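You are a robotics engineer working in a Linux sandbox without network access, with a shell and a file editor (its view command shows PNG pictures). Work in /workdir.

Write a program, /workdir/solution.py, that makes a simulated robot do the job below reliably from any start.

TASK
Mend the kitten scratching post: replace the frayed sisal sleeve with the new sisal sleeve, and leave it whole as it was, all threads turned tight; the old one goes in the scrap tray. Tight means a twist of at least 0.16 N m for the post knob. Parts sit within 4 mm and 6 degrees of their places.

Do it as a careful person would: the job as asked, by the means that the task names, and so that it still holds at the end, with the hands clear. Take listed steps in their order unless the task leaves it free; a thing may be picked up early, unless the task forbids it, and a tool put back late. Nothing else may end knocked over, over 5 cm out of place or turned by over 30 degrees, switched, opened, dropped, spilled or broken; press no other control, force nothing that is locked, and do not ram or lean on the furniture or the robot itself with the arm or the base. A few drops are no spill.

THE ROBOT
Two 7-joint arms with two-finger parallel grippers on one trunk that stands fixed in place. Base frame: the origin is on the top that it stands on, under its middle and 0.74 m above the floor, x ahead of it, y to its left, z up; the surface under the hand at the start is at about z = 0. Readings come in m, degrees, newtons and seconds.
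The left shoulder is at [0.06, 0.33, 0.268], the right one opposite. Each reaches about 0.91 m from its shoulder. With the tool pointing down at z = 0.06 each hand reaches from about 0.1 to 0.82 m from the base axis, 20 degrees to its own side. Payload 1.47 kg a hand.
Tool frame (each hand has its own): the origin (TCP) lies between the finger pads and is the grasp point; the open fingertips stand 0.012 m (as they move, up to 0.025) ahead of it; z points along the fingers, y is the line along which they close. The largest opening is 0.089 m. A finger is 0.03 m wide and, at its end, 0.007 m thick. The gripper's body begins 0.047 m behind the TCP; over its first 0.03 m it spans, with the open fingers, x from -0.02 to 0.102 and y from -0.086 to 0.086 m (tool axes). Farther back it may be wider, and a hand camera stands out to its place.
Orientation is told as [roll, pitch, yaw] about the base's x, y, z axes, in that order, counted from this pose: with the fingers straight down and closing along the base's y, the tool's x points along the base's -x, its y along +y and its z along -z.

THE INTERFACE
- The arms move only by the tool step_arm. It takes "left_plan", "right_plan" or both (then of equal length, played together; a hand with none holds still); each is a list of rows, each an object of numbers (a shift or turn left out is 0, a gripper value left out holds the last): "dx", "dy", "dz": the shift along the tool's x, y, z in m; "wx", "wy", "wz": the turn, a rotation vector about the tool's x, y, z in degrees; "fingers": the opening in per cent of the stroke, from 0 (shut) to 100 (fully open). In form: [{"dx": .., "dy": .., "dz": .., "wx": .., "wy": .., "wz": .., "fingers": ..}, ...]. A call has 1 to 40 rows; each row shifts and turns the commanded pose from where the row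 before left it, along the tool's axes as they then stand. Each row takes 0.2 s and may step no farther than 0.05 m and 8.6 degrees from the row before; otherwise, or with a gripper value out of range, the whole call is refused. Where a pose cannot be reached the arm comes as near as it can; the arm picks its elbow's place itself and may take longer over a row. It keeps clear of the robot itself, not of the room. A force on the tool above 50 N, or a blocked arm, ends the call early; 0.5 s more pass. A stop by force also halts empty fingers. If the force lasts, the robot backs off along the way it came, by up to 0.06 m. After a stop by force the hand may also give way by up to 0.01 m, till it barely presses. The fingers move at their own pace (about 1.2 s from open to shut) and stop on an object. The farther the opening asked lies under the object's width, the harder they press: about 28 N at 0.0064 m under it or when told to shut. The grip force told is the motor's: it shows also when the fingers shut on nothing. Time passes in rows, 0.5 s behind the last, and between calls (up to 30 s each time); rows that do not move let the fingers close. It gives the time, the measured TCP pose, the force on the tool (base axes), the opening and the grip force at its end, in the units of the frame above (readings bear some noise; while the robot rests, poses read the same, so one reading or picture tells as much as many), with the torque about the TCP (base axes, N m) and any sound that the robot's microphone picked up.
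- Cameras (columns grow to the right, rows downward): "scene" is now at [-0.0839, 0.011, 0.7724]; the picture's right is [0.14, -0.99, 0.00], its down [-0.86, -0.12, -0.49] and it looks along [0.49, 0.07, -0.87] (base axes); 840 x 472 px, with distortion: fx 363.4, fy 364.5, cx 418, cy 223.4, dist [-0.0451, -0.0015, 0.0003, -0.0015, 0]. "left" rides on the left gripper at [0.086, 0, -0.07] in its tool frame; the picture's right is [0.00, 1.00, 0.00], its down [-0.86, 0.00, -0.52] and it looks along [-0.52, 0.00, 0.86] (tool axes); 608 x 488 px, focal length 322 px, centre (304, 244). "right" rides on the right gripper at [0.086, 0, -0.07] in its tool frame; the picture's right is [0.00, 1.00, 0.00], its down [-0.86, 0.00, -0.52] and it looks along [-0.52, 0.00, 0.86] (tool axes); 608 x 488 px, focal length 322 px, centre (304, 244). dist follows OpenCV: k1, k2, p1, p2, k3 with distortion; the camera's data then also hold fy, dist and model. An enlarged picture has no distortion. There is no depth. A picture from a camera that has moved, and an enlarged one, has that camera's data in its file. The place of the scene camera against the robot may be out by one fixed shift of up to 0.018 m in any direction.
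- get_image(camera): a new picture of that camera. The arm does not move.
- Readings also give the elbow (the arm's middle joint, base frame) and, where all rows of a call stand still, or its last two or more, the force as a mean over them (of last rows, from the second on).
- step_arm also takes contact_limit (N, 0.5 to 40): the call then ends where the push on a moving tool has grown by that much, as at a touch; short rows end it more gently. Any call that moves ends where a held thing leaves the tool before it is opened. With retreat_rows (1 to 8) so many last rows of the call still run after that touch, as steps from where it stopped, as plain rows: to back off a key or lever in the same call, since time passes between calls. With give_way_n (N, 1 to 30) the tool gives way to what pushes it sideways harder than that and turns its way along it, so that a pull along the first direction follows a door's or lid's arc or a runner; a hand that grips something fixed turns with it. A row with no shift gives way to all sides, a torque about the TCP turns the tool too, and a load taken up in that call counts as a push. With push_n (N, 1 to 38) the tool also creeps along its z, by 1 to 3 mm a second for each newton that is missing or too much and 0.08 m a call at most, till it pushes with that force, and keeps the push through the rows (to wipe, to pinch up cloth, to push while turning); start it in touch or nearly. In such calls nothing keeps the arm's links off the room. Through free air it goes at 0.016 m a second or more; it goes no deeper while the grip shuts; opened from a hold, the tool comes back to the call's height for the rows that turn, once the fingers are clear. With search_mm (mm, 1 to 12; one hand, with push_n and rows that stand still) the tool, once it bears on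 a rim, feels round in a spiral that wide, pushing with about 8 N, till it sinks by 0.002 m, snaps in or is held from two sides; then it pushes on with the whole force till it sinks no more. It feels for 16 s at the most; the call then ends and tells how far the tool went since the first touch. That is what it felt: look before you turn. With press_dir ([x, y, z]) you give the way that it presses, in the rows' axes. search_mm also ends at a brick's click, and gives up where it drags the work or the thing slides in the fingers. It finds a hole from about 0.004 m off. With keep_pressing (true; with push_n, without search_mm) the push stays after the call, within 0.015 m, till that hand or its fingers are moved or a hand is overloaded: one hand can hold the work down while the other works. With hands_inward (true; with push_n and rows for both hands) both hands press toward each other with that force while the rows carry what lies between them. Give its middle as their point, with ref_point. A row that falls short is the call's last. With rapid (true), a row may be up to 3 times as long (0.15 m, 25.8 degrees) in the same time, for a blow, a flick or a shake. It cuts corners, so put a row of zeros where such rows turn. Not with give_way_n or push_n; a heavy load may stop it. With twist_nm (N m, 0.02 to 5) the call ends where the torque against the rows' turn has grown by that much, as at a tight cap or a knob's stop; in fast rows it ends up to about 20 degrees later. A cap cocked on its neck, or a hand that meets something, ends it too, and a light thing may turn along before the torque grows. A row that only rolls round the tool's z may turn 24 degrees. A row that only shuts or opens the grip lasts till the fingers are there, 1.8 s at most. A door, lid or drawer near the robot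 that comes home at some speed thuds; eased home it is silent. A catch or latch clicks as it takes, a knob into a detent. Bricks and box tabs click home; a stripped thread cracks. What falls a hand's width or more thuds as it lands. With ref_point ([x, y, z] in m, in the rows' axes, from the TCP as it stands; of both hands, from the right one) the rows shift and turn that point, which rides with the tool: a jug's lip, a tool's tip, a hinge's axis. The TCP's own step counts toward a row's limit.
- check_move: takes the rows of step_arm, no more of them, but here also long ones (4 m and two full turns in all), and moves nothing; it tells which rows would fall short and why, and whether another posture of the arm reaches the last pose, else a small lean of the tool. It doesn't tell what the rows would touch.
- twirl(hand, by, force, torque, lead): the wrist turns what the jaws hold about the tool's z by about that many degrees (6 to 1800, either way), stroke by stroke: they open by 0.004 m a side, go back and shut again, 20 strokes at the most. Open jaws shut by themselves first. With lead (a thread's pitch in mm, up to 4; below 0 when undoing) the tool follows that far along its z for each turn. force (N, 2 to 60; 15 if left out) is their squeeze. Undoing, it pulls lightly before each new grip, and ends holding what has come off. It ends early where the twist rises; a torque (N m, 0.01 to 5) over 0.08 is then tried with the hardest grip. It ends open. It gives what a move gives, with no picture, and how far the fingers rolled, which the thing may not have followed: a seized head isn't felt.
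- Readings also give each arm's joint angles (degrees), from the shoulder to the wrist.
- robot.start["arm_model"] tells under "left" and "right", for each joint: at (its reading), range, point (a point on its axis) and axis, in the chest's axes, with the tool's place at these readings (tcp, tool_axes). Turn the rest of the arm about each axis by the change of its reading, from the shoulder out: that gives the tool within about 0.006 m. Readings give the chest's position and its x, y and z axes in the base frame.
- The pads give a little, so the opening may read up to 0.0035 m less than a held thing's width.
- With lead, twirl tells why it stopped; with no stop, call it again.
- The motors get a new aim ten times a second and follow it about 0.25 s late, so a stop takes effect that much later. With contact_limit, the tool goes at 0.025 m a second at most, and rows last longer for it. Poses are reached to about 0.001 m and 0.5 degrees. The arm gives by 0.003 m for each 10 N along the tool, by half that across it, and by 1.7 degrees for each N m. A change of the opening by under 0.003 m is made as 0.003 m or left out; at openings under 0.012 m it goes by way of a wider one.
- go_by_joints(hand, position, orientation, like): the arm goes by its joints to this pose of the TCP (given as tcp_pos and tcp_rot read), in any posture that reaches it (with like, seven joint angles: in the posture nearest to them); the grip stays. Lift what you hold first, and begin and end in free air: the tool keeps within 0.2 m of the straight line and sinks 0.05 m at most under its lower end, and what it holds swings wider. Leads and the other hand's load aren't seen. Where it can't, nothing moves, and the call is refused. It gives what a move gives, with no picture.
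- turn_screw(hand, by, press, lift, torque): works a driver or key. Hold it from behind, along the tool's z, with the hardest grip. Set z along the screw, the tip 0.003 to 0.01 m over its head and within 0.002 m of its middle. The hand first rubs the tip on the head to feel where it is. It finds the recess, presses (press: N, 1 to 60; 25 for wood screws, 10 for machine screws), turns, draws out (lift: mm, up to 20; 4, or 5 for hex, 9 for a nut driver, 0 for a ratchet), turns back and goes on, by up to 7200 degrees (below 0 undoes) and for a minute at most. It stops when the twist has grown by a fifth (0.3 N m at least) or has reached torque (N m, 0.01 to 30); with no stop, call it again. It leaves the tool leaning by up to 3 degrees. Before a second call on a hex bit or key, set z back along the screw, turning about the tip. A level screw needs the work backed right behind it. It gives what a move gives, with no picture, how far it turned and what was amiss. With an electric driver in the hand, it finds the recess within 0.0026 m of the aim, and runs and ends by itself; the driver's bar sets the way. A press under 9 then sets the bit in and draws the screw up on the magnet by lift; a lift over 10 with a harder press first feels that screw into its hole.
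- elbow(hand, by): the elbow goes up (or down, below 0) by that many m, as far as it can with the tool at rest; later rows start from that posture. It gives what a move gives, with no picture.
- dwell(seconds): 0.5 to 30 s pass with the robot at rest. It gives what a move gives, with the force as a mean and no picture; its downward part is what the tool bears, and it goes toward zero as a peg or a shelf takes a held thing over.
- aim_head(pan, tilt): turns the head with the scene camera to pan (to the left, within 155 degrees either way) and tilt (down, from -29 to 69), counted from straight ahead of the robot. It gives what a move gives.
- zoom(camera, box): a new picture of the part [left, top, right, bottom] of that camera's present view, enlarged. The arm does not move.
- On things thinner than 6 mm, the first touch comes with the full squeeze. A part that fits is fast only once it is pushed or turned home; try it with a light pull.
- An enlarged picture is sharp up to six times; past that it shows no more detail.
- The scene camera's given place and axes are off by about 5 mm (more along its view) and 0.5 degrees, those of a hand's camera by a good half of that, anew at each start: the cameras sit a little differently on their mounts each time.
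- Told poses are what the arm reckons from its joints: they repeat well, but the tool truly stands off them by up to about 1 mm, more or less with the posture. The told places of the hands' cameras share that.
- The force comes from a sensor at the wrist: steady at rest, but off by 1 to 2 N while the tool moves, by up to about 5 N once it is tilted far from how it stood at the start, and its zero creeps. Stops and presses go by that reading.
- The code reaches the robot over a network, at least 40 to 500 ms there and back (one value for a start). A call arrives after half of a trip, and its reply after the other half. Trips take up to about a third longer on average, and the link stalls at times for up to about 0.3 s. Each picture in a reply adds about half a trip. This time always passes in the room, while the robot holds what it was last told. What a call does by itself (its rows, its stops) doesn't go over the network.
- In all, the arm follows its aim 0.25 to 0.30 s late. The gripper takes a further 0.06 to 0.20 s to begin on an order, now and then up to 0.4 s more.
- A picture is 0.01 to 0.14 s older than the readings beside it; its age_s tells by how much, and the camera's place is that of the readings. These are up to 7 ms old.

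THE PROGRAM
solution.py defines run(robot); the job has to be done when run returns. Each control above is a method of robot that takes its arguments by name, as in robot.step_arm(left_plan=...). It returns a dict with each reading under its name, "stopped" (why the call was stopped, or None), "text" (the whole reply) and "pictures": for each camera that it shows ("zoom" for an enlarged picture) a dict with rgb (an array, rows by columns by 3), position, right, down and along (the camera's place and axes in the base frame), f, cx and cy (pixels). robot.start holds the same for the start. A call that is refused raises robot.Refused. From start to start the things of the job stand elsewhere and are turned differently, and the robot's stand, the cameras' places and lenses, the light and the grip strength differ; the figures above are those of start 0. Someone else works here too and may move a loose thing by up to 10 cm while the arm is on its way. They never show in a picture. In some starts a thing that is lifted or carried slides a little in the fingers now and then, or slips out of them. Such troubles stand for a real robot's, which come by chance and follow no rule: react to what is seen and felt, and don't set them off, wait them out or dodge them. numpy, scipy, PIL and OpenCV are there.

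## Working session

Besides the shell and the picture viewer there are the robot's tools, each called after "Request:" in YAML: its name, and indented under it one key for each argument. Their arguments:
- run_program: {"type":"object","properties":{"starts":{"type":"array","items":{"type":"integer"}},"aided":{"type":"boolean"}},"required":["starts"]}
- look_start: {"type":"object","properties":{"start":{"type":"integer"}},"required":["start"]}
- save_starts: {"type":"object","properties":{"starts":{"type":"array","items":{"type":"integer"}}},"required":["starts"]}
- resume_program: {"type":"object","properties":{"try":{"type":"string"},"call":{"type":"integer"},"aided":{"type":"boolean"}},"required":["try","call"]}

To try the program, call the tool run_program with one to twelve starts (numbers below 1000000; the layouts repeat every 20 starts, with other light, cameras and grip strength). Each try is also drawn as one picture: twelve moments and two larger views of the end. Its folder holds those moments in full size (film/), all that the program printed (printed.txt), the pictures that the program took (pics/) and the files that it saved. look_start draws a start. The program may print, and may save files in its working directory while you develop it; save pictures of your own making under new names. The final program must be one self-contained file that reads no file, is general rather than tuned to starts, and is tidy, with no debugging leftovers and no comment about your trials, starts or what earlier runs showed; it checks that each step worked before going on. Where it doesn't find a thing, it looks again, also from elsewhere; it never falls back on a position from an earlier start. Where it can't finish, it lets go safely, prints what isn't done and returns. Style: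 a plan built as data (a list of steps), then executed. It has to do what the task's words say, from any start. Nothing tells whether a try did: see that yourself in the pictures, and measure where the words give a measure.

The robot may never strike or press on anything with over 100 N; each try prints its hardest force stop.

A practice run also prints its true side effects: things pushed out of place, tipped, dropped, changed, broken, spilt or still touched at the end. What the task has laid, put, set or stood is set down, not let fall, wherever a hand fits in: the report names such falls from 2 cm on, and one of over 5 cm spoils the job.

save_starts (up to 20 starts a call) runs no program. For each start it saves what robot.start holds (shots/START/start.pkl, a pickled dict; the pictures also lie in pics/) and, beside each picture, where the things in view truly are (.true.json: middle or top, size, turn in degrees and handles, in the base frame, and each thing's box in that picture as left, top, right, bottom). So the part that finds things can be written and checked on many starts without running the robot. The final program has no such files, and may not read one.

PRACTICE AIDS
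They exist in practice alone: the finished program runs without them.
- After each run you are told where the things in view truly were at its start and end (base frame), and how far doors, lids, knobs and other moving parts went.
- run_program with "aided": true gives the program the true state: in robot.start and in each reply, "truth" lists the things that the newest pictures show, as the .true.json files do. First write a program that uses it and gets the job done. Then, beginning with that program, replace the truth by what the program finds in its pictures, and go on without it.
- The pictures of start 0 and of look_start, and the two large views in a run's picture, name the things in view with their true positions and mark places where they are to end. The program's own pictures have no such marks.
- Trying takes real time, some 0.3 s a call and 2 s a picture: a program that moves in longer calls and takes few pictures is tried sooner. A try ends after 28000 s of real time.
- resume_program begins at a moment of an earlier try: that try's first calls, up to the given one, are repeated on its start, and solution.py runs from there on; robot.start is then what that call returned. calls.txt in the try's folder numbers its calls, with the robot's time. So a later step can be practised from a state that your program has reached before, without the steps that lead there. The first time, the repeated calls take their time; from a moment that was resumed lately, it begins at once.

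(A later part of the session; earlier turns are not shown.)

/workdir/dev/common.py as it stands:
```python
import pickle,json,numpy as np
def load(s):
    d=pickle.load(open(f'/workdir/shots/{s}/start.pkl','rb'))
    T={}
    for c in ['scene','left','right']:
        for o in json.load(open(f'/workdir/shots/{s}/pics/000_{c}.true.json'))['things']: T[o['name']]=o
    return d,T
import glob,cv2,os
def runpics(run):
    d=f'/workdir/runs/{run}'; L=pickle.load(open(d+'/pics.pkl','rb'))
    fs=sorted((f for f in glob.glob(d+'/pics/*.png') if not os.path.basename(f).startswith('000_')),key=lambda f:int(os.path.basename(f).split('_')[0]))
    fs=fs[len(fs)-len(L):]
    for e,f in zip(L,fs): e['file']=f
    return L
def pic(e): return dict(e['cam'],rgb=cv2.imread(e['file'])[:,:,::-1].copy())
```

```bash
cd /workdir && cat src/5_job.py
```

```text
# ------------------------------------------------------------------------------------------------ job

LEAST_LEAN = -40.0
FINGER_TIP = np.array([0.015, 0.0, 0.026])      # its corner in the tool frame
OTHER_LEANS = (0, -20, 15, -40, 30)
WIDE, NARROW = 0.028, 0.014     # how much wider than a part the fingers open
PROBES = [np.zeros(2)] + [size * heading(angle) for size, count in ((1.0, 6), (1.85, 12))
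                          for angle in sorted(np.arange(count) * 360 / count, key=lambda angle: abs(wrap(angle, 180)))]


def most_lean(part):
    """Beyond this lean the hand's camera would meet the table beside the part."""
    return max(30.0, part.lean + 15)


def rod_rise(part):
    """How far over its seat a part is clear of the stud."""
    return STUD_TOP + 0.03 - part.seat


def viewing_rise(part):
    """From how far over its grasp pose the hand's camera has a good view of the part."""
    return 0.1 if part.lean else 0.075


def levelled(part, place, floor):
    """The place that the part settles into on a level floor."""
    axis = unit(place.axis * ([0, 0, 1] if abs(place.axis[2]) > 0.7 else [1, 1, 0]))
    turn = Rotation.from_rotvec(np.cross(place.axis, axis)).as_matrix()
    return Place(np.r_[place.xy, floor + half_height(part, axis)], turn @ place.axes)


def lies_level(place):
    return abs(wrap(place.tilt, 90)) < 3


def grasps(part, place, other_leans=()):
    """Tool poses at which to take the part, each followed by the lean that would then hold it upright."""
    options = []
    either_end = part not in (KNOB, TOY)
    grip = part.grip if part.lean or lies_level(place) else min(part.grip, 0.014)
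    for axis in [axis for axis in (place.axis, -place.axis) if axis[2] > -0.4] if either_end else [place.axis]:
        if part is TOY:
            yaws = place.yaw + np.array([0, 180])
        elif norm(axis[:2]) < 0.1:
            yaws = place.yaw + np.arange(0, 360, 18 if other_leans else 45 if part is KNOB else 36)
        else:
            yaws = bearing(axis) + np.array([0, 180])
        for yaw in yaws:
            slope = wrap(np.degrees(np.arctan2(axis[:2] @ heading(yaw), axis[2])) - 30) + 30
            for lean in (np.clip(part.lean - slope, LEAST_LEAN, most_lean(part)), *other_leans):
                tcp = place.centre + grip * (axis if part.lean else -tool_axes(yaw, lean)[:, 2])
                if lean and not part.lean:
                    tips_reach = FINGER_TIP @ abs(tool_axes(yaw, lean)[2])
                    tcp[2] = max(tcp[2], place.z - half_height(part, axis) + tips_reach)
                options.append([*tcp, yaw, lean, lean + slope])
    return np.array(options)


def pinches(part, place):
    """Tool poses at which to pinch a part in a tight place: the toy arm at an end, one on its side by its faces."""
    if part is TOY:
        points, yaws = place.points(TOY_BALLS * [1, 0, 0.7]), place.yaw + np.array([0, 25, -25])
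    elif part.height < STROKE and abs(place.axis[2]) < 0.7:
        upward = unit([0, 0, 1] - place.axis[2] * place.axis)
        points, yaws = [place.centre + part.radius / 2 * upward], bearing(place.axis) + np.array([90])
    else:
        return np.zeros((0, 5))
    return np.array([[*(point - 0.016 * tool_axes(yaw, lean)[:, 2]), yaw, lean]
                     for point in points for yaw, lean in grid(np.r_[yaws, yaws + 180], OTHER_LEANS[:3])])


def unlikeness(poses, other):
    """How much the poses differ from another one; up to 1 is little."""
    return norm(wrap(poses[:, :5] - other) / [0.015, 0.015, 0.015, 15, 15])


class Job:
    """The skills that the steps of the plan use. One arm works at a time while the other one rests."""

    def __init__(self, robot):
        link = Link(robot)
        self.arm, self.other = Arm(link, "right"), Arm(link, "left")
        self.bench = Bench(link, [self.arm, self.other])
        self.held = None        # the part in the fingers
        self.grasp = None       # its place in the tool frame
        self.grip_width = 0.0   # the opening that it leaves them
        self.first_sight = None  # its place, and the hand's view of it, when the jaws had shut
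        self.tried = []         # grasp poses tried since a part was last lifted

    # ---- moving about

    def front(self, opening=None):
        """Balls in the tool frame that cover the fingers and what they hold."""
        if self.held:
            return np.vstack([finger_balls(self.held.width + NARROW), self.grasp.balls(part_balls(self.held))])
        return finger_balls(opening or self.arm.reading("width"))

    def travel(self, goals, rise=0.0, opening=None, drawbacks=0.0, **margins):
        """Go to a pose by rise over the goal that is best, by its route and its drawback; gives that goal.

        A part is carried on a way that is short and low.
        """
        routes = self.arm.routes(goals, rise)
        costs = self.arm.rehearse(routes, self.front(opening), self.bench.blocks(**margins), self.other)
        if self.held:
            costs += (norm(np.diff(routes[..., :3], axis=1)) * (2 + 5 * (routes[:, 1:, 2] + routes[:, :-1, 2]))).sum(1)
        costs += np.repeat(drawbacks + 0.3 * RANDOM.random(len(goals)), len(Arm.DETOURS))
        for _ in range(20):
            best = np.argmin(costs)
            if not np.isfinite(costs[best]):
                break
            if self.arm.can_take(routes[best]):
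                self.arm.way_back = []
                self.arm.move(*routes[best, 1:-1], speed=0.15 if self.held else 0.22, opening=opening)
                self.arm.way_back = routes[best, -2::-1]
                return routes[best, -1]
            costs[(routes[:, -1] == routes[best, -1]).all(1)] += 1
            costs[best] = np.inf
        raise NoWay(f"the {self.arm.side} arm has no clear way")

    def rest(self):
        """Take the working arm aside, out of the other's way and of the scene camera's view."""
        places = [self.arm.shoulder + 0.38 * heading(angle * np.sign(self.arm.shoulder[1])) for angle in (50, 60)]
        if norm(self.arm.aim.xy - places).min() > 0.01:
            goals = [pose(xy, 0.48, self.arm.easy_yaw(xy)) for xy in places]
            try:
                self.travel(goals)
            except NoWay:
                way_back, self.arm.way_back = self.arm.way_back, []
                self.arm.move(*way_back, speed=0.1)
                self.travel(goals)
        if self.arm.twisted:
            self.arm.untwist()

    def change_arms(self):
        self.rest()
        self.arm, self.other = self.other, self.arm

    def efforts(self, arm, goals, rise, opening, **margins):
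        """For each goal, the cost of this arm's best route to it with an empty hand."""
        costs = arm.rehearse(arm.routes(goals, rise), finger_balls(opening), self.bench.blocks(**margins))
        return costs.reshape(len(goals), -1).min(1)

    def reach(self, goals, rise=0.0, opening=STROKE, onward=None, drawbacks=0.0, **margins):
        """Like travel, with the arm that better suits the goals and the onward poses that are to follow."""
        if self.arm.twisted:
            self.rest()
        costs, extras = {self.arm: 0.0, self.other: 0.5}, {}
        for arm in costs:
            extras[arm] = drawbacks
            if onward:
                turns = abs(arm.unwound(goals)[:, 3:4] - arm.unwound(onward)[:, 3])
                extras[arm] = drawbacks + (self.efforts(arm, onward, 0.2, opening) + (turns / 110) ** 2).min(1, initial=50)
            costs[arm] += (self.efforts(arm, goals, rise, opening, **margins) + extras[arm]).min()
        for arm in sorted(costs, key=costs.get):
            if np.isfinite(costs[arm]):
                if arm is not self.arm:
                    self.change_arms()
                try:
                    return self.travel(goals, rise, opening, extras[arm], **margins)
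                except NoWay:
                    continue
        raise NoWay("neither arm has a clear way")

    def lower(self, goal, beyond=0.0, speed=0.025):
        """Go down to the goal, and by beyond past it, or until a touch; gives how far over the goal that ends."""
        self.arm.move(raised(goal, -beyond), speed=speed, touch=TOUCH_N)
        return self.arm.aim.z - goal[2]

    def slide(self, z, speed):
        """Let the held part down along the rod, giving way sideways, to z or till it rests; gives the way left."""
        for _ in range(6):
            before = self.arm.aim.z
            touched = self.arm.move(at_height(self.arm.pose, z), speed=speed, touch=SEAT_N, give_way=GIVE_WAY_N)
            if not touched or before - self.arm.aim.z < 0.0015:
                break
        return self.arm.aim.z - z

    def rise(self, least=0.0):
        """Go straight up until the fingers and their load are over whatever stands beneath them."""
        front, blocks = self.front(), self.bench.blocks()
        lowest = (self.arm.aim.points(front[:, :3])[:, 2] - front[:, 3]).min()
        top = blocks[outside(self.arm.aim.centre, blocks) < 0.02, -1].max(initial=TRAY.top)
        self.arm.move(raised(self.arm.pose, max(top + 0.012 - lowest, least)), speed=0.06)

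    def hover(self, goal):
        """Shift, at the present height, to right over the goal."""
        self.arm.move(at_height(goal, self.arm.aim.z), speed=0.06)

    # ---- looking

    def look_over(self):
        self.bench.look_over(self.arm, self.arm.tool.balls(self.front()))

    def confirm(self, part):
        """With the hand over the part, see where it is; a round part on the rod is wherever the post is."""
        if part in self.bench.stack:
            self.look_over()
            if part is not TOY and self.bench.places[part].tilt < 1:
                return True
        return self.bench.confirm(part, self.arm)

    def find(self, part):
        """A part whose place is not known is looked for from more and more sides."""
        if part in self.bench.places:
            return
        views, finds = [], []
        for xy in self.bench.lookouts(part):
            try:
                self.reach([pose(xy, 0.36 + self.bench.overhang, yaw, -20) for yaw in range(0, 360, 30)])
            except NoWay:
                continue
            views.append(self.bench.eyes.hand(self.arm))
            if finds:
                self.look_over()
            if len(views) > 1:
                finds.append(self.bench.search(part, views[-2:], xy))
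            if best_of(finds)[1] > SURE:
                break
        place, score = best_of(finds)
        if score < LIKELY / 2:
            self.bench.doubts.clear()
            raise Trouble(f"the {part.name} is nowhere to be seen")
        self.bench.note(part, place)
        self.bench.overhang = 0.0

    # ---- taking parts up

    def tries(self, goals):
        """How often each grasp pose has been tried."""
        return sum((unlikeness(goals, tried) < 1.5 for tried in self.tried), np.zeros(len(goals)))

    def reach_over(self, part, onward):
        """Bring a hand over the part; gives the grasp pose.

        In a tight place the fingers open less, the hand leans any way, and it may come closer to low things.
        """
        place, on_post, rise = self.bench.places[part], part in self.bench.stack, viewing_rise(part)
        if on_post:
            rise = max(rod_rise(part) + self.bench.seat(part).z - place.z, min(rod_rise(part), rise))
        for margin, leans, squeeze in ((WIDE, (), 0.0), (NARROW, (), 0.0), (NARROW, OTHER_LEANS, 0.0),
                                       (NARROW - 0.004, OTHER_LEANS, 0.01)):
            if leans:
                self.rest()
            goals = grasps(part, place, () if on_post else leans)[:, :5]
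            if leans or self.tries(goals).max() < 2:
                with suppress(NoWay):
                    return self.reach(goals, rise, part.width + margin, onward, 10 * self.tries(goals), squeeze=squeeze)
        print('  NOWAY', part.name)  # DEV
        raise NoWay(f"no hand gets at the {part.name}")

    def close_in(self, part, goal, kind):
        """From over the goal, look again and go down round the part; gives the grasp of this kind, if it got there."""
        on_post = part in self.bench.stack
        self.tried.append(goal)
        if self.confirm(part):
            options = kind(part, self.bench.places[part])
            changes = unlikeness(options, goal)
            if (changes < 1).any():
                option = options[np.argmin(changes)]
                self.hover(option[:5])
                if self.lower(option[:5]) < 0.005 and (on_post or self.bench.stays(part, self.arm)):
                    return option
                self.rise(0.05)
        return None

    def approach(self, part, onward=None):
        """Put the open fingers round the part; gives the lean at which they would hold it upright."""
        for failures in range(7):
            self.find(part)
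            if failures == 3 and self.pull_clear(part):
                continue
            try:
                if part is TOY and self.bench.places[part].tilt > 50:
                    self.tip_upright()
                    continue
                option = self.close_in(part, self.reach_over(part, onward), partial(grasps, other_leans=OTHER_LEANS))
                if option is not None:
                    return option[5]
            except NoWay:
                if not self.pull_clear(part):
                    self.bench.doubt(part)
        if part in self.bench.places:
            self.bench.doubt(part)
        raise Trouble(f"the fingers do not get round the {part.name}")

    def tip_upright(self):
        """Push the toy arm that lies on its side over, so that it stands on its underside."""
        place = self.bench.places[TOY]
        away = -unit(place.axis[:2])
        goals = np.array([pose(place.xy - 0.042 * away, place.z + 0.034, place.yaw + turn) for turn in (0, 180)])
        if abs(place.tilt - TOY_ON_SIDE) > 10 or self.tries(goals).any():
            raise NoWay(f"the {TOY.name} has no room to tip over")
        goal = self.reach(goals, 0.05, 0.013, squeeze=0.004)
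        self.tried.append(goal)
        self.bench.forget(TOY)
        if self.lower(goal) < 0.004:
            self.arm.move(pose(place.xy + 0.025 * away, *goal[2:]), speed=0.02, touch=TOUCH_N)
        self.rise(0.05)

    def pull_clear(self, part):
        """Pinch a part that lies in a tight place and put it down on a free spot; tells whether a hand got at it."""
        goals, width = pinches(part, self.bench.places[part]), 0.036 if part is TOY else part.height
        if not len(goals) or part in self.bench.stack:
            return False
        try:
            goal = self.reach(goals, viewing_rise(part), width + NARROW, drawbacks=10 * self.tries(goals), squeeze=0.005)
        except NoWay:
            print('  NOPINCH', part.name)  # DEV
            return False
        print('  PINCH', part.name)  # DEV
        if self.close_in(part, goal, pinches) is not None:
            self.arm.fingers(0.0)
            self.hold(part, self.arm.tool.inverse() @ self.bench.doubt(part), max(self.arm.reading("width"), 0.015))
            spots = self.bench.free_spots(part)
            goals = [at_height(self.carrying(spot[:2], 0.0, spot[2], goal[4]), 0.02) for spot in spots]
            self.lower(self.travel(goals, 0.08, drawbacks=20 * spots[:, 3], spare=0.015))
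            self.release(self.arm.aim @ self.grasp)
        return True

    def check_grip(self):
        if abs(self.arm.reading("width") - self.grip_width) > 0.0045 or self.arm.reading("grasp_force") < 8:
            raise Slipped(f"the fingers do not hold the {self.held.name}")

    def hold(self, part, grasp, width):
        """Lift the part that the fingers have shut on, at this width and with this place in the tool frame."""
        self.held, self.grasp, self.grip_width = part, grasp, width
        self.check_grip()
        self.bench.doubts.clear()
        self.first_sight = self.arm.tool @ grasp, self.bench.eyes.hand(self.arm)
        self.rise()

    def lift(self, part, upright):
        """Lift the part, which the fingers have taken across its round body."""
        place = self.bench.doubt(part)
        turn = place.yaw - self.arm.pose[3] if part is TOY else 0.0
        axes = tool_axes(0.0, upright).T @ Place.at((0, 0), 0, turn).axes
        self.hold(part, Place((self.arm.tool.inverse() @ place).centre * [1, 0, 1], axes), part.width + 0.001)
        self.check_hold()
        self.tried.clear()

    def check_hold(self):
        """Feel and see how the part now sits in the fingers."""
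        self.check_grip()
        self.grasp = self.bench.in_hand(self.held, self.grasp, self.first_sight, self.arm)

    def pick(self, part, onward=None):
        """Take the part up; tells whether it lay level, so that its place in the fingers is well known."""
        upright = self.approach(part, onward)
        level = lies_level(self.bench.places[part])
        self.arm.fingers(part.width - 0.009)
        self.lift(part, upright)
        return level

    def take(self, part, onward):
        """End with the part held the way it is mounted. One that lay wrong is set down better and taken anew."""
        for _ in range(6):
            if self.pick(part, onward) and self.holds_well():
                return
            self.park()
        raise Trouble(f"the {part.name} does not come to sit well in the fingers")

    def upright_lean(self):
        """The lean at which the held part stands upright."""
        return np.degrees(np.arctan2(-self.grasp.axis[0], -self.grasp.axis[2]))

    def holds_well(self):
        return abs(self.upright_lean() - self.held.lean) < 10 and abs(norm(self.grasp.centre) - self.held.grip) < 0.012

    # ---- putting parts down

    def carrying(self, xy, floor, yaw, lean):
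        """The tool pose at which the held part rests at this place."""
        turned = Place(np.zeros(3), tool_axes(yaw, lean)) @ self.grasp
        return pose(xy - turned.xy, floor + half_height(self.held, turned.axis) - turned.z, yaw, lean)

    def release(self, place):
        """Let go of the part, which rests at this place, and draw the hand off."""
        part, self.held = self.held, None
        self.bench.note(part, place)
        self.arm.fingers(part.width + NARROW)
        self.rise(0.0 if part in self.bench.stack else viewing_rise(part))
        if not self.confirm(part):
            raise Trouble(f"the {part.name} did not stay where it was put")

    def set_down(self, goal, floor):
        if self.lower(raised(goal, 0.01)) > 0.004 or self.lower(goal, 0.012, speed=0.01) < -0.011:
            self.check_grip()
            raise Trouble(f"the {self.held.name} did not come to rest at the right height")
        self.release(levelled(self.held, self.arm.aim @ self.grasp, floor))

    def park(self):
        """Set the held part down on a free spot: upright or, where the hand can't lean so far, a quarter turn off.

        A squat part that is set down somewhat aslant settles by itself.
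        """
        part, upright = self.held, self.upright_lean()
        slack = 180 if part is TOY else 27 if part.height < part.width else 6
        slope = next(slope for slope in (0, 90, -90, 180)
                     if LEAST_LEAN - slack < wrap(upright - slope) < most_lean(part) + slack)
        lean = np.clip(wrap(upright - slope), LEAST_LEAN - 6, most_lean(part) + 6)
        spots = self.bench.free_spots(part)
        goals = [self.carrying(spot[:2], 0.0, spot[2], lean) for spot in spots]
        drawbacks = 20 * spots[:, 3]
        if slope:
            regrasps = [pose(spot[:2] + part.grip * heading(yaw), 0.03, yaw, LEAST_LEAN)
                        for spot, yaw in zip(spots, spots[:, 2] + 90 - slope)]
            drawbacks += np.minimum(self.efforts(self.arm, regrasps, 0.075, part.width + WIDE, spare=0.005), 100)
        self.set_down(self.travel(goals, 0.06, drawbacks=drawbacks, spare=0.015), 0.0)

    def lay_in_tray(self, part):
        """Lay a sleeve lengthwise in the scrap tray."""
        tray, turns = self.bench.places[TRAY], grid([0, 180], [0, -9, 9, -18, 18]).sum(1)
        self.pick(part, [pose(tray.xy + part.grip * heading(yaw), 0.05, yaw, part.lean - 90) for yaw in tray.yaw + turns])
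        for _ in range(3):
            lean = self.upright_lean() - 90
            goal = self.travel([self.carrying(tray.xy, TRAY_FLOOR, yaw, lean) for yaw in tray.yaw + turns], 0.075)
            self.check_hold()
            self.look_over()
            tray = self.bench.places[TRAY]
            off = self.carrying(tray.xy, TRAY_FLOOR, goal[3], self.upright_lean() - 90) - goal
            if norm(off[:3]) < 0.004 and abs(off[4]) < 3 and abs(wrap(goal[3] - tray.yaw, 180)) < 20:
                return self.set_down(goal, TRAY_FLOOR)
        raise Trouble(f"the {part.name} is out of line with the tray")

    def thread_on(self, part):
        """Take the part over the post and let it down till it is seated, feeling round for the rod if need be."""
        foot = self.bench.places[FOOT]
        yaws = self.bench.seat(part).yaw + np.arange(0, 360, 180 if part is TOY else 36)
        self.take(part, [pose(foot.xy, part.seat + part.height / 2 + part.grip, yaw, part.lean) for yaw in yaws])

        def seated(yaw):
            turn = (Place(np.zeros(3), tool_axes(0.0, self.upright_lean())) @ self.grasp).yaw
            z = part.seat + (THREAD_LENGTH if part is KNOB else 0.0)
            return self.carrying(self.bench.places[FOOT].xy, z, yaw - turn, self.upright_lean())

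        if part is KNOB:
            yaws = self.arm.easy_yaw(foot.xy) + np.array([-20, 0, 20])
        goal = self.travel([seated(yaw) for yaw in yaws], rod_rise(part), drawbacks=(0, 20) if part is TOY else 0)
        self.check_hold()
        self.look_over()
        goal = min((seated(yaw) for yaw in yaws), key=lambda option: abs(wrap(option[3] - goal[3])))
        if norm(goal[:2] - self.arm.aim.xy) > 0.02 or not self.holds_well():
            raise Trouble(f"the {part.name} is out of line with the post")
        self.hover(goal)
        self.feel_for_rod(raised(goal, THREAD_LENGTH if part is KNOB else ROD_TOP - part.seat))
        if part is not KNOB:
            self.slide(min(goal[2] + 0.006, self.arm.aim.z), 0.025)
            if self.slide(goal[2] - 0.015, 0.008) - 0.015 > (0.02 if part.lean else 0.005):
                raise Trouble(f"the {part.name} sticks on the rod")
        print('  seated', round(1000 * (self.arm.aim.z - goal[2]), 1))  # DEV
        self.check_grip()

    def feel_for_rod(self, on_tip):
        """From over the pose where the held part meets the tip of the rod or stud, try round until it goes on."""
        self.lower(raised(on_tip, 0.003))
        for probe in PROBES:
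            shift = (0.0018 if self.held is KNOB else 0.0035) * norm(probe) * heading(on_tip[3] + bearing(probe))
            shifted = pose(on_tip[:2] + shift, *on_tip[2:])
            self.hover(shifted)
            if self.held is KNOB:
                left = self.lower(raised(shifted, -0.009), speed=0.008)
            else:
                left = self.slide(on_tip[2] - (0.02 if self.held.lean else 0.011), 0.01)
            if left < 0.005:
                return
            self.check_grip()
            self.arm.move(raised(self.arm.pose, 0.004), speed=0.02)
        raise Trouble(f"the {self.held.name} does not find the rod")

    def twirl(self, way, torque, reason):
        """Turn the knob until the robot stops, which has to be for this reason; gives the number of turns."""
        turns = 0.0
        for _ in range(7):
            stopped = self.arm.act("twirl", hand=self.arm.side, by=1800 * way, force=20, torque=torque,
                                   lead=way * THREAD_PITCH_MM)
            turns += abs(self.arm.link.now.get("fingers rolled", 0.0)) / 360
            if reason in stopped:
                return turns
            if stopped:
                raise Trouble(f"turning the post knob: {stopped}")
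        raise Trouble("the post knob turns without end")

    # ---- steps; each can be begun again after a trouble

    def survey(self):
        self.withdraw()
        self.bench.survey([self.bench.eyes.glance()])

    def calibrate(self):
        """Look at the toy arm's balls from two sides and heights with each hand, to learn how the cameras sit."""
        self.withdraw()
        self.look_over()
        post = self.bench.places[FOOT].xy
        views = [self.bench.eyes.closer(np.r_[post, 0.1], 0.25)]
        for _ in range(2):
            self.change_arms()
            for z, turn in ((0.44, -90), (0.33, -90), (0.33, 90), (0.44, 90)):
                try:
                    self.travel([pose(post, z, self.arm.easy_yaw(post) + turn)], opening=STROKE)
                except NoWay:
                    continue
                views.append(self.bench.eyes.hand(self.arm))
        self.bench.calibrate(views)

    def unscrew(self, part):
        self.find(part)
        if part not in self.bench.stack:
            return self.lay_aside(part)
        upright = self.approach(part)
        self.twirl(-1, LOOSEN_NM, "come off")
        self.bench.note(part, Place.at(self.arm.tool.xy, self.arm.tool.z - part.grip))
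        self.lift(part, upright)
        self.park()

    def lay_aside(self, part):
        self.find(part)
        if part in self.bench.stack or self.bench.in_tray(part):
            self.pick(part, [pose(spot, 0.03, spot[2]) for spot in self.bench.free_spots(part)[:72:3]])
            self.park()

    def scrap(self, part):
        self.find(part)
        if not self.bench.lies_in_tray(part):
            self.lay_in_tray(part)
            self.look_over()
        if not self.bench.lies_in_tray(part):
            raise Trouble(f"the {part.name} does not lie in the tray")

    def mount(self, part):
        self.thread_on(part)
        self.release(self.bench.seat(part))
        if part is TOY and self.bench.toy_askew > 2.5:
            raise Trouble(f"the {part.name} sits askew")

    def screw_on(self, part):
        self.find(part)
        if part in self.bench.stack:
            self.unscrew(part)
        if self.bench.toy_askew > 2.5:
            self.mount(TOY)
        self.thread_on(part)
        self.held = None
        self.bench.note(part, self.bench.seat(part))
        advance = self.twirl(1, TIGHT_NM, "rose to the torque") * THREAD_PITCH_MM / 1000
        self.rise()
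        self.look_over()
        if advance < THREAD_LENGTH / 2 or self.bench.over_seat(part, self.arm) > THREAD_LENGTH - 0.002:
            raise Trouble(f"the {part.name} has jammed above its seat")
        if self.confirm(TOY) and self.bench.toy_askew > 5:
            raise Trouble(f"the {TOY.name} has turned with the {part.name}")

    def withdraw(self):
        self.change_arms()
        self.change_arms()

    def make_safe(self):
        """After a trouble: set down what is still held, if need be right beneath the hand, and lift that clear."""
        try:
            if self.held:
                self.check_grip()
                self.rise()
                self.check_hold()
                self.park()
        except Trouble as trouble:
            if self.held and not isinstance(trouble, Slipped):
                self.lower(at_height(self.arm.pose, 0.02))
        if self.held:
            self.bench.lose(self.held, self.arm.aim.xy)
            self.held = None
        if self.arm.reading("width") < 0.06:
            self.arm.fingers(self.arm.reading("width") + 0.03)
        self.rise()
        self.rest()


# ----------------------------------------------------------------------------------------------- plan

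PLAN = [
    ("find the post, the tray and the leaflet", Job.survey),
    ("measure the post and the cameras", Job.calibrate),
    ("find the new sleeve", Job.find, NEW),
    ("unscrew the post knob and lay it aside", Job.unscrew, KNOB),
    ("lay the toy arm aside", Job.lay_aside, TOY),
    ("lay the brush ring aside", Job.lay_aside, BRUSH),
    ("lay the oak ring aside", Job.lay_aside, OAK),
    ("lay the frayed sleeve in the scrap tray", Job.scrap, OLD),
    ("put the new sleeve on", Job.mount, NEW),
    ("put the oak ring back", Job.mount, OAK),
    ("put the brush ring back", Job.mount, BRUSH),
    ("put the toy arm back", Job.mount, TOY),
    ("screw the post knob on tight", Job.screw_on, KNOB),
    ("take the hands clear", Job.withdraw),
]
ATTEMPTS = 5


def attempt(job, title, skill, *arguments):
    """Run a skill; tells whether it worked."""
    try:
        skill(job, *arguments)
    except Trouble as trouble:
        print(f"{title}: {trouble}")
        return False
    return True


def run(robot):
    job = Job(robot)
    for index, step in enumerate(PLAN):
        for _ in range(ATTEMPTS):
            if attempt(job, *step):
                break
            attempt(job, "let go safely", Job.make_safe)
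        else:
            attempt(job, *PLAN[-1])
            print("Not done: " + "; ".join(title for title, *_ in PLAN[index:]))
            return
    print("The scratching post is mended.")
```

```bash
cd /workdir && ls shots/104 shots/104/pics && cat dev/v_survey.py dev/v_colours.py dev/vlib.py dev/ed2.py && ls runs | tail -20
```

```text
shots/104:
pics
start.pkl

shots/104/pics:
000_left.json
000_left.png
000_left.true.json
000_right.json
000_right.png
000_right.true.json
000_scene.json
000_scene.png
000_scene.true.json
exec(open('/workdir/dev/vlib.py').read())
import time
for s in map(int,sys.argv[1:]):
    d,T=load(s); LINK.now=d; v=View('scene',d['pictures']['scene'],{},np.vstack([a.body() for a in ARMS])); b=Bench(LINK,ARMS); t0=time.time()
    with quiet() as buf:
        try: b.survey([v])
        except Trouble as e: print(e)
    e=dict(truth=T); t=true(e,TOY); out=[]
    for (th,pl),l in zip(b.places.items(),buf.getvalue().split('\n')[:5]):
        if th is LEAFLET and TRUE[th] not in T: out.append(l[16:]); continue
        q=true(e,th) if th in TRUE else t; out.append('%s %.0f %.0f'%(l.split()[-1][1:],1000*norm(pl.xy-q.xy),wrap(pl.yaw-q.yaw,{FOOT:90,LEAFLET:360}.get(th,180))))
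    print(s,'|'.join(out),buf.getvalue().split('\n')[-3:-1] if 'sight' in buf.getvalue() else '',flush=True)
exec(open('/workdir/dev/vlib.py').read())
import collections
R=collections.defaultdict(list)
for run in sorted(os.path.basename(r) for p in sys.argv[1:] for r in glob.glob('/workdir/runs/'+p+'*')):
    for i,e in enumerate(runpics(run)):
        if e['args']['camera']=='scene' or not e['tag'].startswith(('confirm','find')): continue
        v=view(e,{})
        for p in (KNOB,TOY,BRUSH,OAK,OLD,NEW):
            if not e['tag'].endswith(p.name) or TRUE[p] not in e['seen']: continue
            if abs(wrap(e['truth'][TRUE[p]].get('tilt',0),90))>5: continue
            px,d=v.project(true(e,p)[None].points(skin(p))); s=v.sees(px,d)[0]
            if s.sum()<5: continue
            R[p.name].append((*np.median(sample(v.tones,px)[0][s],0),v.colour_at(true(e,p)[None].points(skin(p)),p.colour)[0][0][s].mean()))
for k,v in R.items():
    v=np.array(v); print(k,len(v),*[np.round(np.percentile(v[:,j],[0,5,50,95,100]),2) for j in range(3)],np.round(np.sort(v[:,3])[:4],2))
import sys,glob; sys.path.insert(0,'/workdir/dev')
from common import *; from mont import mont
np.set_printoptions(suppress=True,precision=3,linewidth=200)
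for f in sorted(glob.glob('/workdir/src/*.py')): exec(compile(open(f).read(),f,'exec'))
TRUE={KNOB:'post knob',TOY:'toy arm',BRUSH:'grooming brush ring',OAK:'oak ring',OLD:'frayed sisal sleeve',NEW:'new sisal sleeve',TRAY:'scrap tray inside',LEAFLET:'scratching post leaflet'}
class _R: start=load(0)[0]
LINK=Link(_R); ARMS=[Arm(LINK,h) for h in('right','left')]
def view(e,mounts):
    LINK.now=e['now']; return View(e['args']['camera'],pic(e),mounts,np.vstack([a.body() for a in ARMS]))
def true(e,p):
    t=e['truth'][TRUE[p]]; c=t.get('centre',t.get('top')); tilt=t.get('tilt',0)
    return Place.at(c[:2],c[2]-.0125*(p is TOY) if isinstance(p,Part) else p.top,t['yaw']+(90 if p is TRAY else 0),90*round(tilt/90))
def bgr(e):
    p=pic(e); im=p['rgb'][:,:,::-1].copy()
    if 'dist' in p: im=cv2.undistort(im,np.array([[p['f'],0,p['cx']-.5],[0,p['fy'],p['cy']-.5],[0,0,1]]),p['dist'])
    return im
import pickle
MOUNTS={r:{n:nudge(x) for n,x in m.items()} for r,m in pickle.load(open('/workdir/dev/mounts.pkl','rb')).items()}
def draw(im,v,th,pl,col=(0,255,255),k=1,o=(0,0)):
    for line,w in outline(th,pl[None],v.camera.centre):
        px,d=v.project(line); w=np.broadcast_to(w,(1,line.shape[1]-1))[0]; m=(px[0,1:]+px[0,:-1])/2; s=v.sees(m[None],d[:,1:])[0]
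        for a,ww,ss in zip(m,w,s):
            if ww>.05 and abs(a).max()<3000: cv2.circle(im,tuple(np.round(16*((a-o+.5)*k-.5)).astype(int)),24,col if ss else (255,0,0),-1,cv2.LINE_AA,4)
    return im
def crop(e,v,th,*pls,size=400,text=''):
    px=np.vstack([v.project(l)[0][0] for l,w in outline(th,pls[0][None],v.camera.centre)]); im=bgr(e); px=np.clip(px,0,im.shape[1::-1])
    c=(px.min(0)+px.max(0))/2; r=max(np.ptp(px,axis=0).max()*.58,12); o=np.round(c-r); k=size/(2*r)
    out=cv2.warpAffine(im,np.array([[k,0,(.5-o[0])*k-.5],[0,k,(.5-o[1])*k-.5]]),(size,size),flags=cv2.INTER_CUBIC)
    for pl,col in zip(pls,[(0,255,255),(255,0,255)]): draw(out,v,th,pl,col,k,o)
    cv2.putText(out,text,(3,14),0,.5,(0,0,0),3); cv2.putText(out,text,(3,14),0,.5,(255,255,255),1); return out
import io,contextlib,time
@contextlib.contextmanager
def quiet():
    b=io.StringIO()
    with contextlib.redirect_stdout(b): yield b
def setup(run):
    L=runpics(run); b=Bench(LINK,ARMS); M=b.eyes.mounts
    S=[view(e,M) for e in L if e['args']['camera']=='scene'][:2]; H=[view(e,M) for e in L if e['tag'] in('hand','calib')][:8]
    with quiet() as b.said: b.survey(S[:1]); b.arms=[a for a in ARMS if any(h.name==a.side for h in H)]; b.calibrate(H+S); b.arms=ARMS
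    return L,b,H,S
def setup2(run):
    L=runpics(run); b=Bench(LINK,ARMS); M=b.eyes.mounts
    with quiet() as b.said:
        b.survey([view(e,M) for e in L if e['tag'].startswith('find the post')][:1]); b.calibrate([view(e,M) for e in L if e['tag'].startswith('measure')])
    return L,b
def setup3(run):
    f='/tmp/setup_%s.pkl'%run; things={t.name:t for t in (BOARD,FOOT,TRAY,LEAFLET,KNOB,TOY,BRUSH,OAK,OLD,NEW)}
    if not os.path.exists(f):
        L,b=setup2(run); pickle.dump(({t.name:(p.centre,p.axes) for t,p in b.places.items()},{n:(p.centre,p.axes) for n,p in b.eyes.mounts.items()}),open(f,'wb'))
    P,M=pickle.load(open(f,'rb')); b=Bench(LINK,ARMS); b.places={things[n]:Place(*p) for n,p in P.items()}; b.eyes.mounts.update({n:Place(*p) for n,p in M.items()})
    return runpics(run),b
def allruns(*pats): return sorted(os.path.basename(r) for p in pats for r in glob.glob('/workdir/runs/'+p+'*'))
PARTS=(KNOB,TOY,BRUSH,OAK,OLD,NEW)
def sync(b,e):
    for p in PARTS:
        if TRUE[p] in e['truth']: b.note(p,true(e,p))
import re
def sub(f,a,b):
    f='/workdir/src/'+f; s=open(f).read(); assert s.count(a)==1,(s.count(a),a); open(f,'w').write(s.replace(a,b))
def between(f,a,z,b):
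    f='/workdir/src/'+f; s=open(f).read(); assert s.count(a)==1,(s.count(a),a); i=s.index(a); j=s.index(z,i); open(f,'w').write(s[:i]+b+s[j:])
B,J,A='4_bench.py','5_job.py','2_arm.py'
021_start12
021_start14
021_start19
021_start3
021_start4
021_start7
021_start9
022_start100
022_start101
022_start102
022_start103
022_start104
022_start105
022_start106
022_start107
022_start108
022_start109
022_start110
022_start111
024_start105
```

View /workdir/shots/104/pics/000_scene.png

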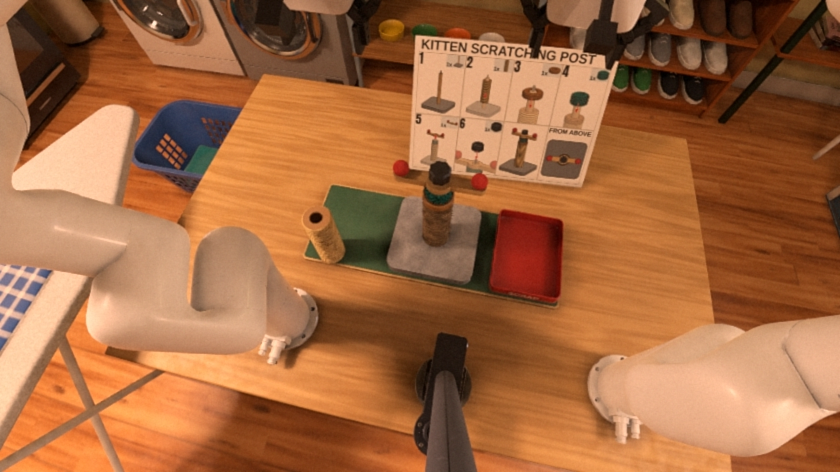

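Request:
save_starts:
  starts: [1000,1001,1002,1003,1004,1005,1006,1007,1008,1009,1010,1011,1012,1013,1014,1015,1016,1017,1018,1019]

```text
shots/1000: start.pkl, pics/000_scene.true.json, pics/000_right.true.json, pics/000_left.true.json
shots/1001: start.pkl, pics/000_scene.true.json, pics/000_right.true.json, pics/000_left.true.json
shots/1002: start.pkl, pics/000_scene.true.json, pics/000_right.true.json, pics/000_left.true.json
shots/1003: start.pkl, pics/000_scene.true.json, pics/000_right.true.json, pics/000_left.true.json
shots/1004: start.pkl, pics/000_scene.true.json, pics/000_right.true.json, pics/000_left.true.json
shots/1005: start.pkl, pics/000_scene.true.json, pics/000_right.true.json, pics/000_left.true.json
shots/1006: start.pkl, pics/000_scene.true.json, pics/000_right.true.json, pics/000_left.true.json
shots/1007: start.pkl, pics/000_scene.true.json, pics/000_right.true.json, pics/000_left.true.json
shots/1008: start.pkl, pics/000_scene.true.json, pics/000_right.true.json, pics/000_left.true.json
shots/1009: start.pkl, pics/000_scene.true.json, pics/000_right.true.json, pics/000_left.true.json
shots/1010: start.pkl, pics/000_scene.true.json, pics/000_right.true.json, pics/000_left.true.json
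shots/1011: start.pkl, pics/000_scene.true.json, pics/000_right.true.json, pics/000_left.true.json
shots/1012: start.pkl, pics/000_scene.true.json, pics/000_right.true.json, pics/000_left.true.json
shots/1013: start.pkl, pics/000_scene.true.json, pics/000_right.true.json, pics/000_left.true.json
shots/1014: start.pkl, pics/000_scene.true.json, pics/000_right.true.json, pics/000_left.true.json
shots/1015: start.pkl, pics/000_scene.true.json, pics/000_right.true.json, pics/000_left.true.json
shots/1016: start.pkl, pics/000_scene.true.json, pics/000_right.true.json, pics/000_left.true.json
shots/1017: start.pkl, pics/000_scene.true.json, pics/000_right.true.json, pics/000_left.true.json
shots/1018: start.pkl, pics/000_scene.true.json, pics/000_right.true.json, pics/000_left.true.json
shots/1019: start.pkl, pics/000_scene.true.json, pics/000_right.true.json, pics/000_left.true.json
```

Request:
save_starts:
  starts: [1020,1021,1022,1023,1024,1025,1026,1027,1028,1029,1030,1031,1032,1033,1034,1035,1036,1037,1038,1039]

```text
shots/1020: start.pkl, pics/000_scene.true.json, pics/000_right.true.json, pics/000_left.true.json
shots/1021: start.pkl, pics/000_scene.true.json, pics/000_right.true.json, pics/000_left.true.json
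shots/1022: start.pkl, pics/000_scene.true.json, pics/000_right.true.json, pics/000_left.true.json
shots/1023: start.pkl, pics/000_scene.true.json, pics/000_right.true.json, pics/000_left.true.json
shots/1024: start.pkl, pics/000_scene.true.json, pics/000_right.true.json, pics/000_left.true.json
shots/1025: start.pkl, pics/000_scene.true.json, pics/000_right.true.json, pics/000_left.true.json
shots/1026: start.pkl, pics/000_scene.true.json, pics/000_right.true.json, pics/000_left.true.json
shots/1027: start.pkl, pics/000_scene.true.json, pics/000_right.true.json, pics/000_left.true.json
shots/1028: start.pkl, pics/000_scene.true.json, pics/000_right.true.json, pics/000_left.true.json
shots/1029: start.pkl, pics/000_scene.true.json, pics/000_right.true.json, pics/000_left.true.json
shots/1030: start.pkl, pics/000_scene.true.json, pics/000_right.true.json, pics/000_left.true.json
shots/1031: start.pkl, pics/000_scene.true.json, pics/000_right.true.json, pics/000_left.true.json
shots/1032: start.pkl, pics/000_scene.true.json, pics/000_right.true.json, pics/000_left.true.json
shots/1033: start.pkl, pics/000_scene.true.json, pics/000_right.true.json, pics/000_left.true.json
shots/1034: start.pkl, pics/000_scene.true.json, pics/000_right.true.json, pics/000_left.true.json
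shots/1035: start.pkl, pics/000_scene.true.json, pics/000_right.true.json, pics/000_left.true.json
shots/1036: start.pkl, pics/000_scene.true.json, pics/000_right.true.json, pics/000_left.true.json
shots/1037: start.pkl, pics/000_scene.true.json, pics/000_right.true.json, pics/000_left.true.json
shots/1038: start.pkl, pics/000_scene.true.json, pics/000_right.true.json, pics/000_left.true.json
shots/1039: start.pkl, pics/000_scene.true.json, pics/000_right.true.json, pics/000_left.true.json
```

Request:
save_starts:
  starts: [1040,1041,1042,1043,1044,1045,1046,1047,1048,1049,1050,1051,1052,1053,1054,1055,1056,1057,1058,1059]

```text
shots/1040: start.pkl, pics/000_scene.true.json, pics/000_right.true.json, pics/000_left.true.json
shots/1041: start.pkl, pics/000_scene.true.json, pics/000_right.true.json, pics/000_left.true.json
shots/1042: start.pkl, pics/000_scene.true.json, pics/000_right.true.json, pics/000_left.true.json
shots/1043: start.pkl, pics/000_scene.true.json, pics/000_right.true.json, pics/000_left.true.json
shots/1044: start.pkl, pics/000_scene.true.json, pics/000_right.true.json, pics/000_left.true.json
shots/1045: start.pkl, pics/000_scene.true.json, pics/000_right.true.json, pics/000_left.true.json
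shots/1046: start.pkl, pics/000_scene.true.json, pics/000_right.true.json, pics/000_left.true.json
shots/1047: start.pkl, pics/000_scene.true.json, pics/000_right.true.json, pics/000_left.true.json
shots/1048: start.pkl, pics/000_scene.true.json, pics/000_right.true.json, pics/000_left.true.json
shots/1049: start.pkl, pics/000_scene.true.json, pics/000_right.true.json, pics/000_left.true.json
shots/1050: start.pkl, pics/000_scene.true.json, pics/000_right.true.json, pics/000_left.true.json
shots/1051: start.pkl, pics/000_scene.true.json, pics/000_right.true.json, pics/000_left.true.json
shots/1052: start.pkl, pics/000_scene.true.json, pics/000_right.true.json, pics/000_left.true.json
shots/1053: start.pkl, pics/000_scene.true.json, pics/000_right.true.json, pics/000_left.true.json
shots/1054: start.pkl, pics/000_scene.true.json, pics/000_right.true.json, pics/000_left.true.json
shots/1055: start.pkl, pics/000_scene.true.json, pics/000_right.true.json, pics/000_left.true.json
shots/1056: start.pkl, pics/000_scene.true.json, pics/000_right.true.json, pics/000_left.true.json
shots/1057: start.pkl, pics/000_scene.true.json, pics/000_right.true.json, pics/000_left.true.json
shots/1058: start.pkl, pics/000_scene.true.json, pics/000_right.true.json, pics/000_left.true.json
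shots/1059: start.pkl, pics/000_scene.true.json, pics/000_right.true.json, pics/000_left.true.json
```

```bash
cd /workdir && cat dev/common.py dev/mont.py && cat shots/104/pics/000_scene.true.json | head -c 2500; df -h /workdir | tail -1
```

```text
import pickle,json,numpy as np
def load(s):
    d=pickle.load(open(f'/workdir/shots/{s}/start.pkl','rb'))
    T={}
    for c in ['scene','left','right']:
        for o in json.load(open(f'/workdir/shots/{s}/pics/000_{c}.true.json'))['things']: T[o['name']]=o
    return d,T
import glob,cv2,os
def runpics(run):
    d=f'/workdir/runs/{run}'; L=pickle.load(open(d+'/pics.pkl','rb'))
    fs=sorted((f for f in glob.glob(d+'/pics/*.png') if not os.path.basename(f).startswith('000_')),key=lambda f:int(os.path.basename(f).split('_')[0]))
    fs=fs[len(fs)-len(L):]
    for e,f in zip(L,fs): e['file']=f
    return L
def pic(e): return dict(e['cam'],rgb=cv2.imread(e['file'])[:,:,::-1].copy())
import sys,cv2,numpy as np
def mont(files,out,cols=2,w=608,h=488):
    ims=[]
    for f in files:
        im=cv2.imread(f) if isinstance(f,str) else f
        k=min(w/im.shape[1],h/im.shape[0]); im=cv2.resize(im,None,fx=k,fy=k,interpolation=cv2.INTER_AREA if k<1 else cv2.INTER_CUBIC)[:h,:w]
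        c=np.zeros((h,w,3),np.uint8); c[:im.shape[0],:im.shape[1]]=im
        if isinstance(f,str): cv2.putText(c,f.split('/')[-1],(5,18),0,.55,(0,255,255),1)
        ims.append(c)
    while len(ims)%cols: ims.append(ims[0]*0)
    cv2.imwrite(out,np.vstack([np.hstack(ims[i:i+cols]) for i in range(0,len(ims),cols)]))
if __name__=='__main__':
    cols=int(sys.argv[1]); w=int(sys.argv[2]); mont(sys.argv[3:],'/tmp/m.png',cols,w,int(w*488/608))
{"time_s": 0.0, "things": [{"name": "new sisal sleeve", "centre": [0.217, 0.283, 0.085], "size": [0.055, 0.052, 0.15], "yaw": -155.0, "tilt": 0, "foot_top_z": [0.01, 0.16], "box": [302, 206, 345, 264]}, {"name": "oak ring", "centre": [0.29, 0.07, 0.19], "size": [0.058, 0.055, 0.016], "yaw": -90.0, "tilt": 0, "foot_top_z": [0.182, 0.198], "box": [423, 188, 455, 211]}, {"name": "grooming brush ring", "centre": [0.29, 0.07, 0.213], "size": [0.054, 0.051, 0.03], "yaw": -90.0, "tilt": 0, "foot_top_z": [0.198, 0.228], "box": [424, 186, 453, 205]}, {"name": "toy arm", "centre": [0.29, 0.07, 0.248], "size": [0.16, 0.046, 0.04], "yaw": -90.0, "tilt": 0, "foot_top_z": [0.228, 0.268], "box": [393, 160, 488, 196]}, {"name": "post knob", "centre": [0.29, 0.07, 0.257], "size": [0.038, 0.038, 0.028], "yaw": -90.0, "tilt": 0, "foot_top_z": [0.243, 0.271], "box": [428, 161, 452, 186]}, {"name": "frayed sisal sleeve", "centre": [0.29, 0.07, 0.107], "size": [0.055, 0.052, 0.15], "yaw": -90.0, "tilt": 0, "foot_top_z": [0.032, 0.182], "box": [421, 199, 454, 247]}, {"name": "scrap tray inside", "top": [0.29, -0.128, 0.014], "size": [0.132, 0.178], "yaw": -90.0}, {"name": "scratching post leaflet", "centre": [0.584, -0.031, 0.133], "size": [0.42, 0.193, 0.265], "yaw": -85.0, "tilt": 0, "foot_top_z": [0.0, 0.265], "box": [409, 35, 620, 188]}, {"name": "scrap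 tray", "centre": [0.29, -0.128, 0.026], "size": [0.14, 0.186, 0.032], "yaw": -90.0, "tilt": 0, "foot_top_z": [0.01, 0.042], "box": [489, 208, 564, 303]}]}/dev/vda        252G  2.2G   79G   3% /
```

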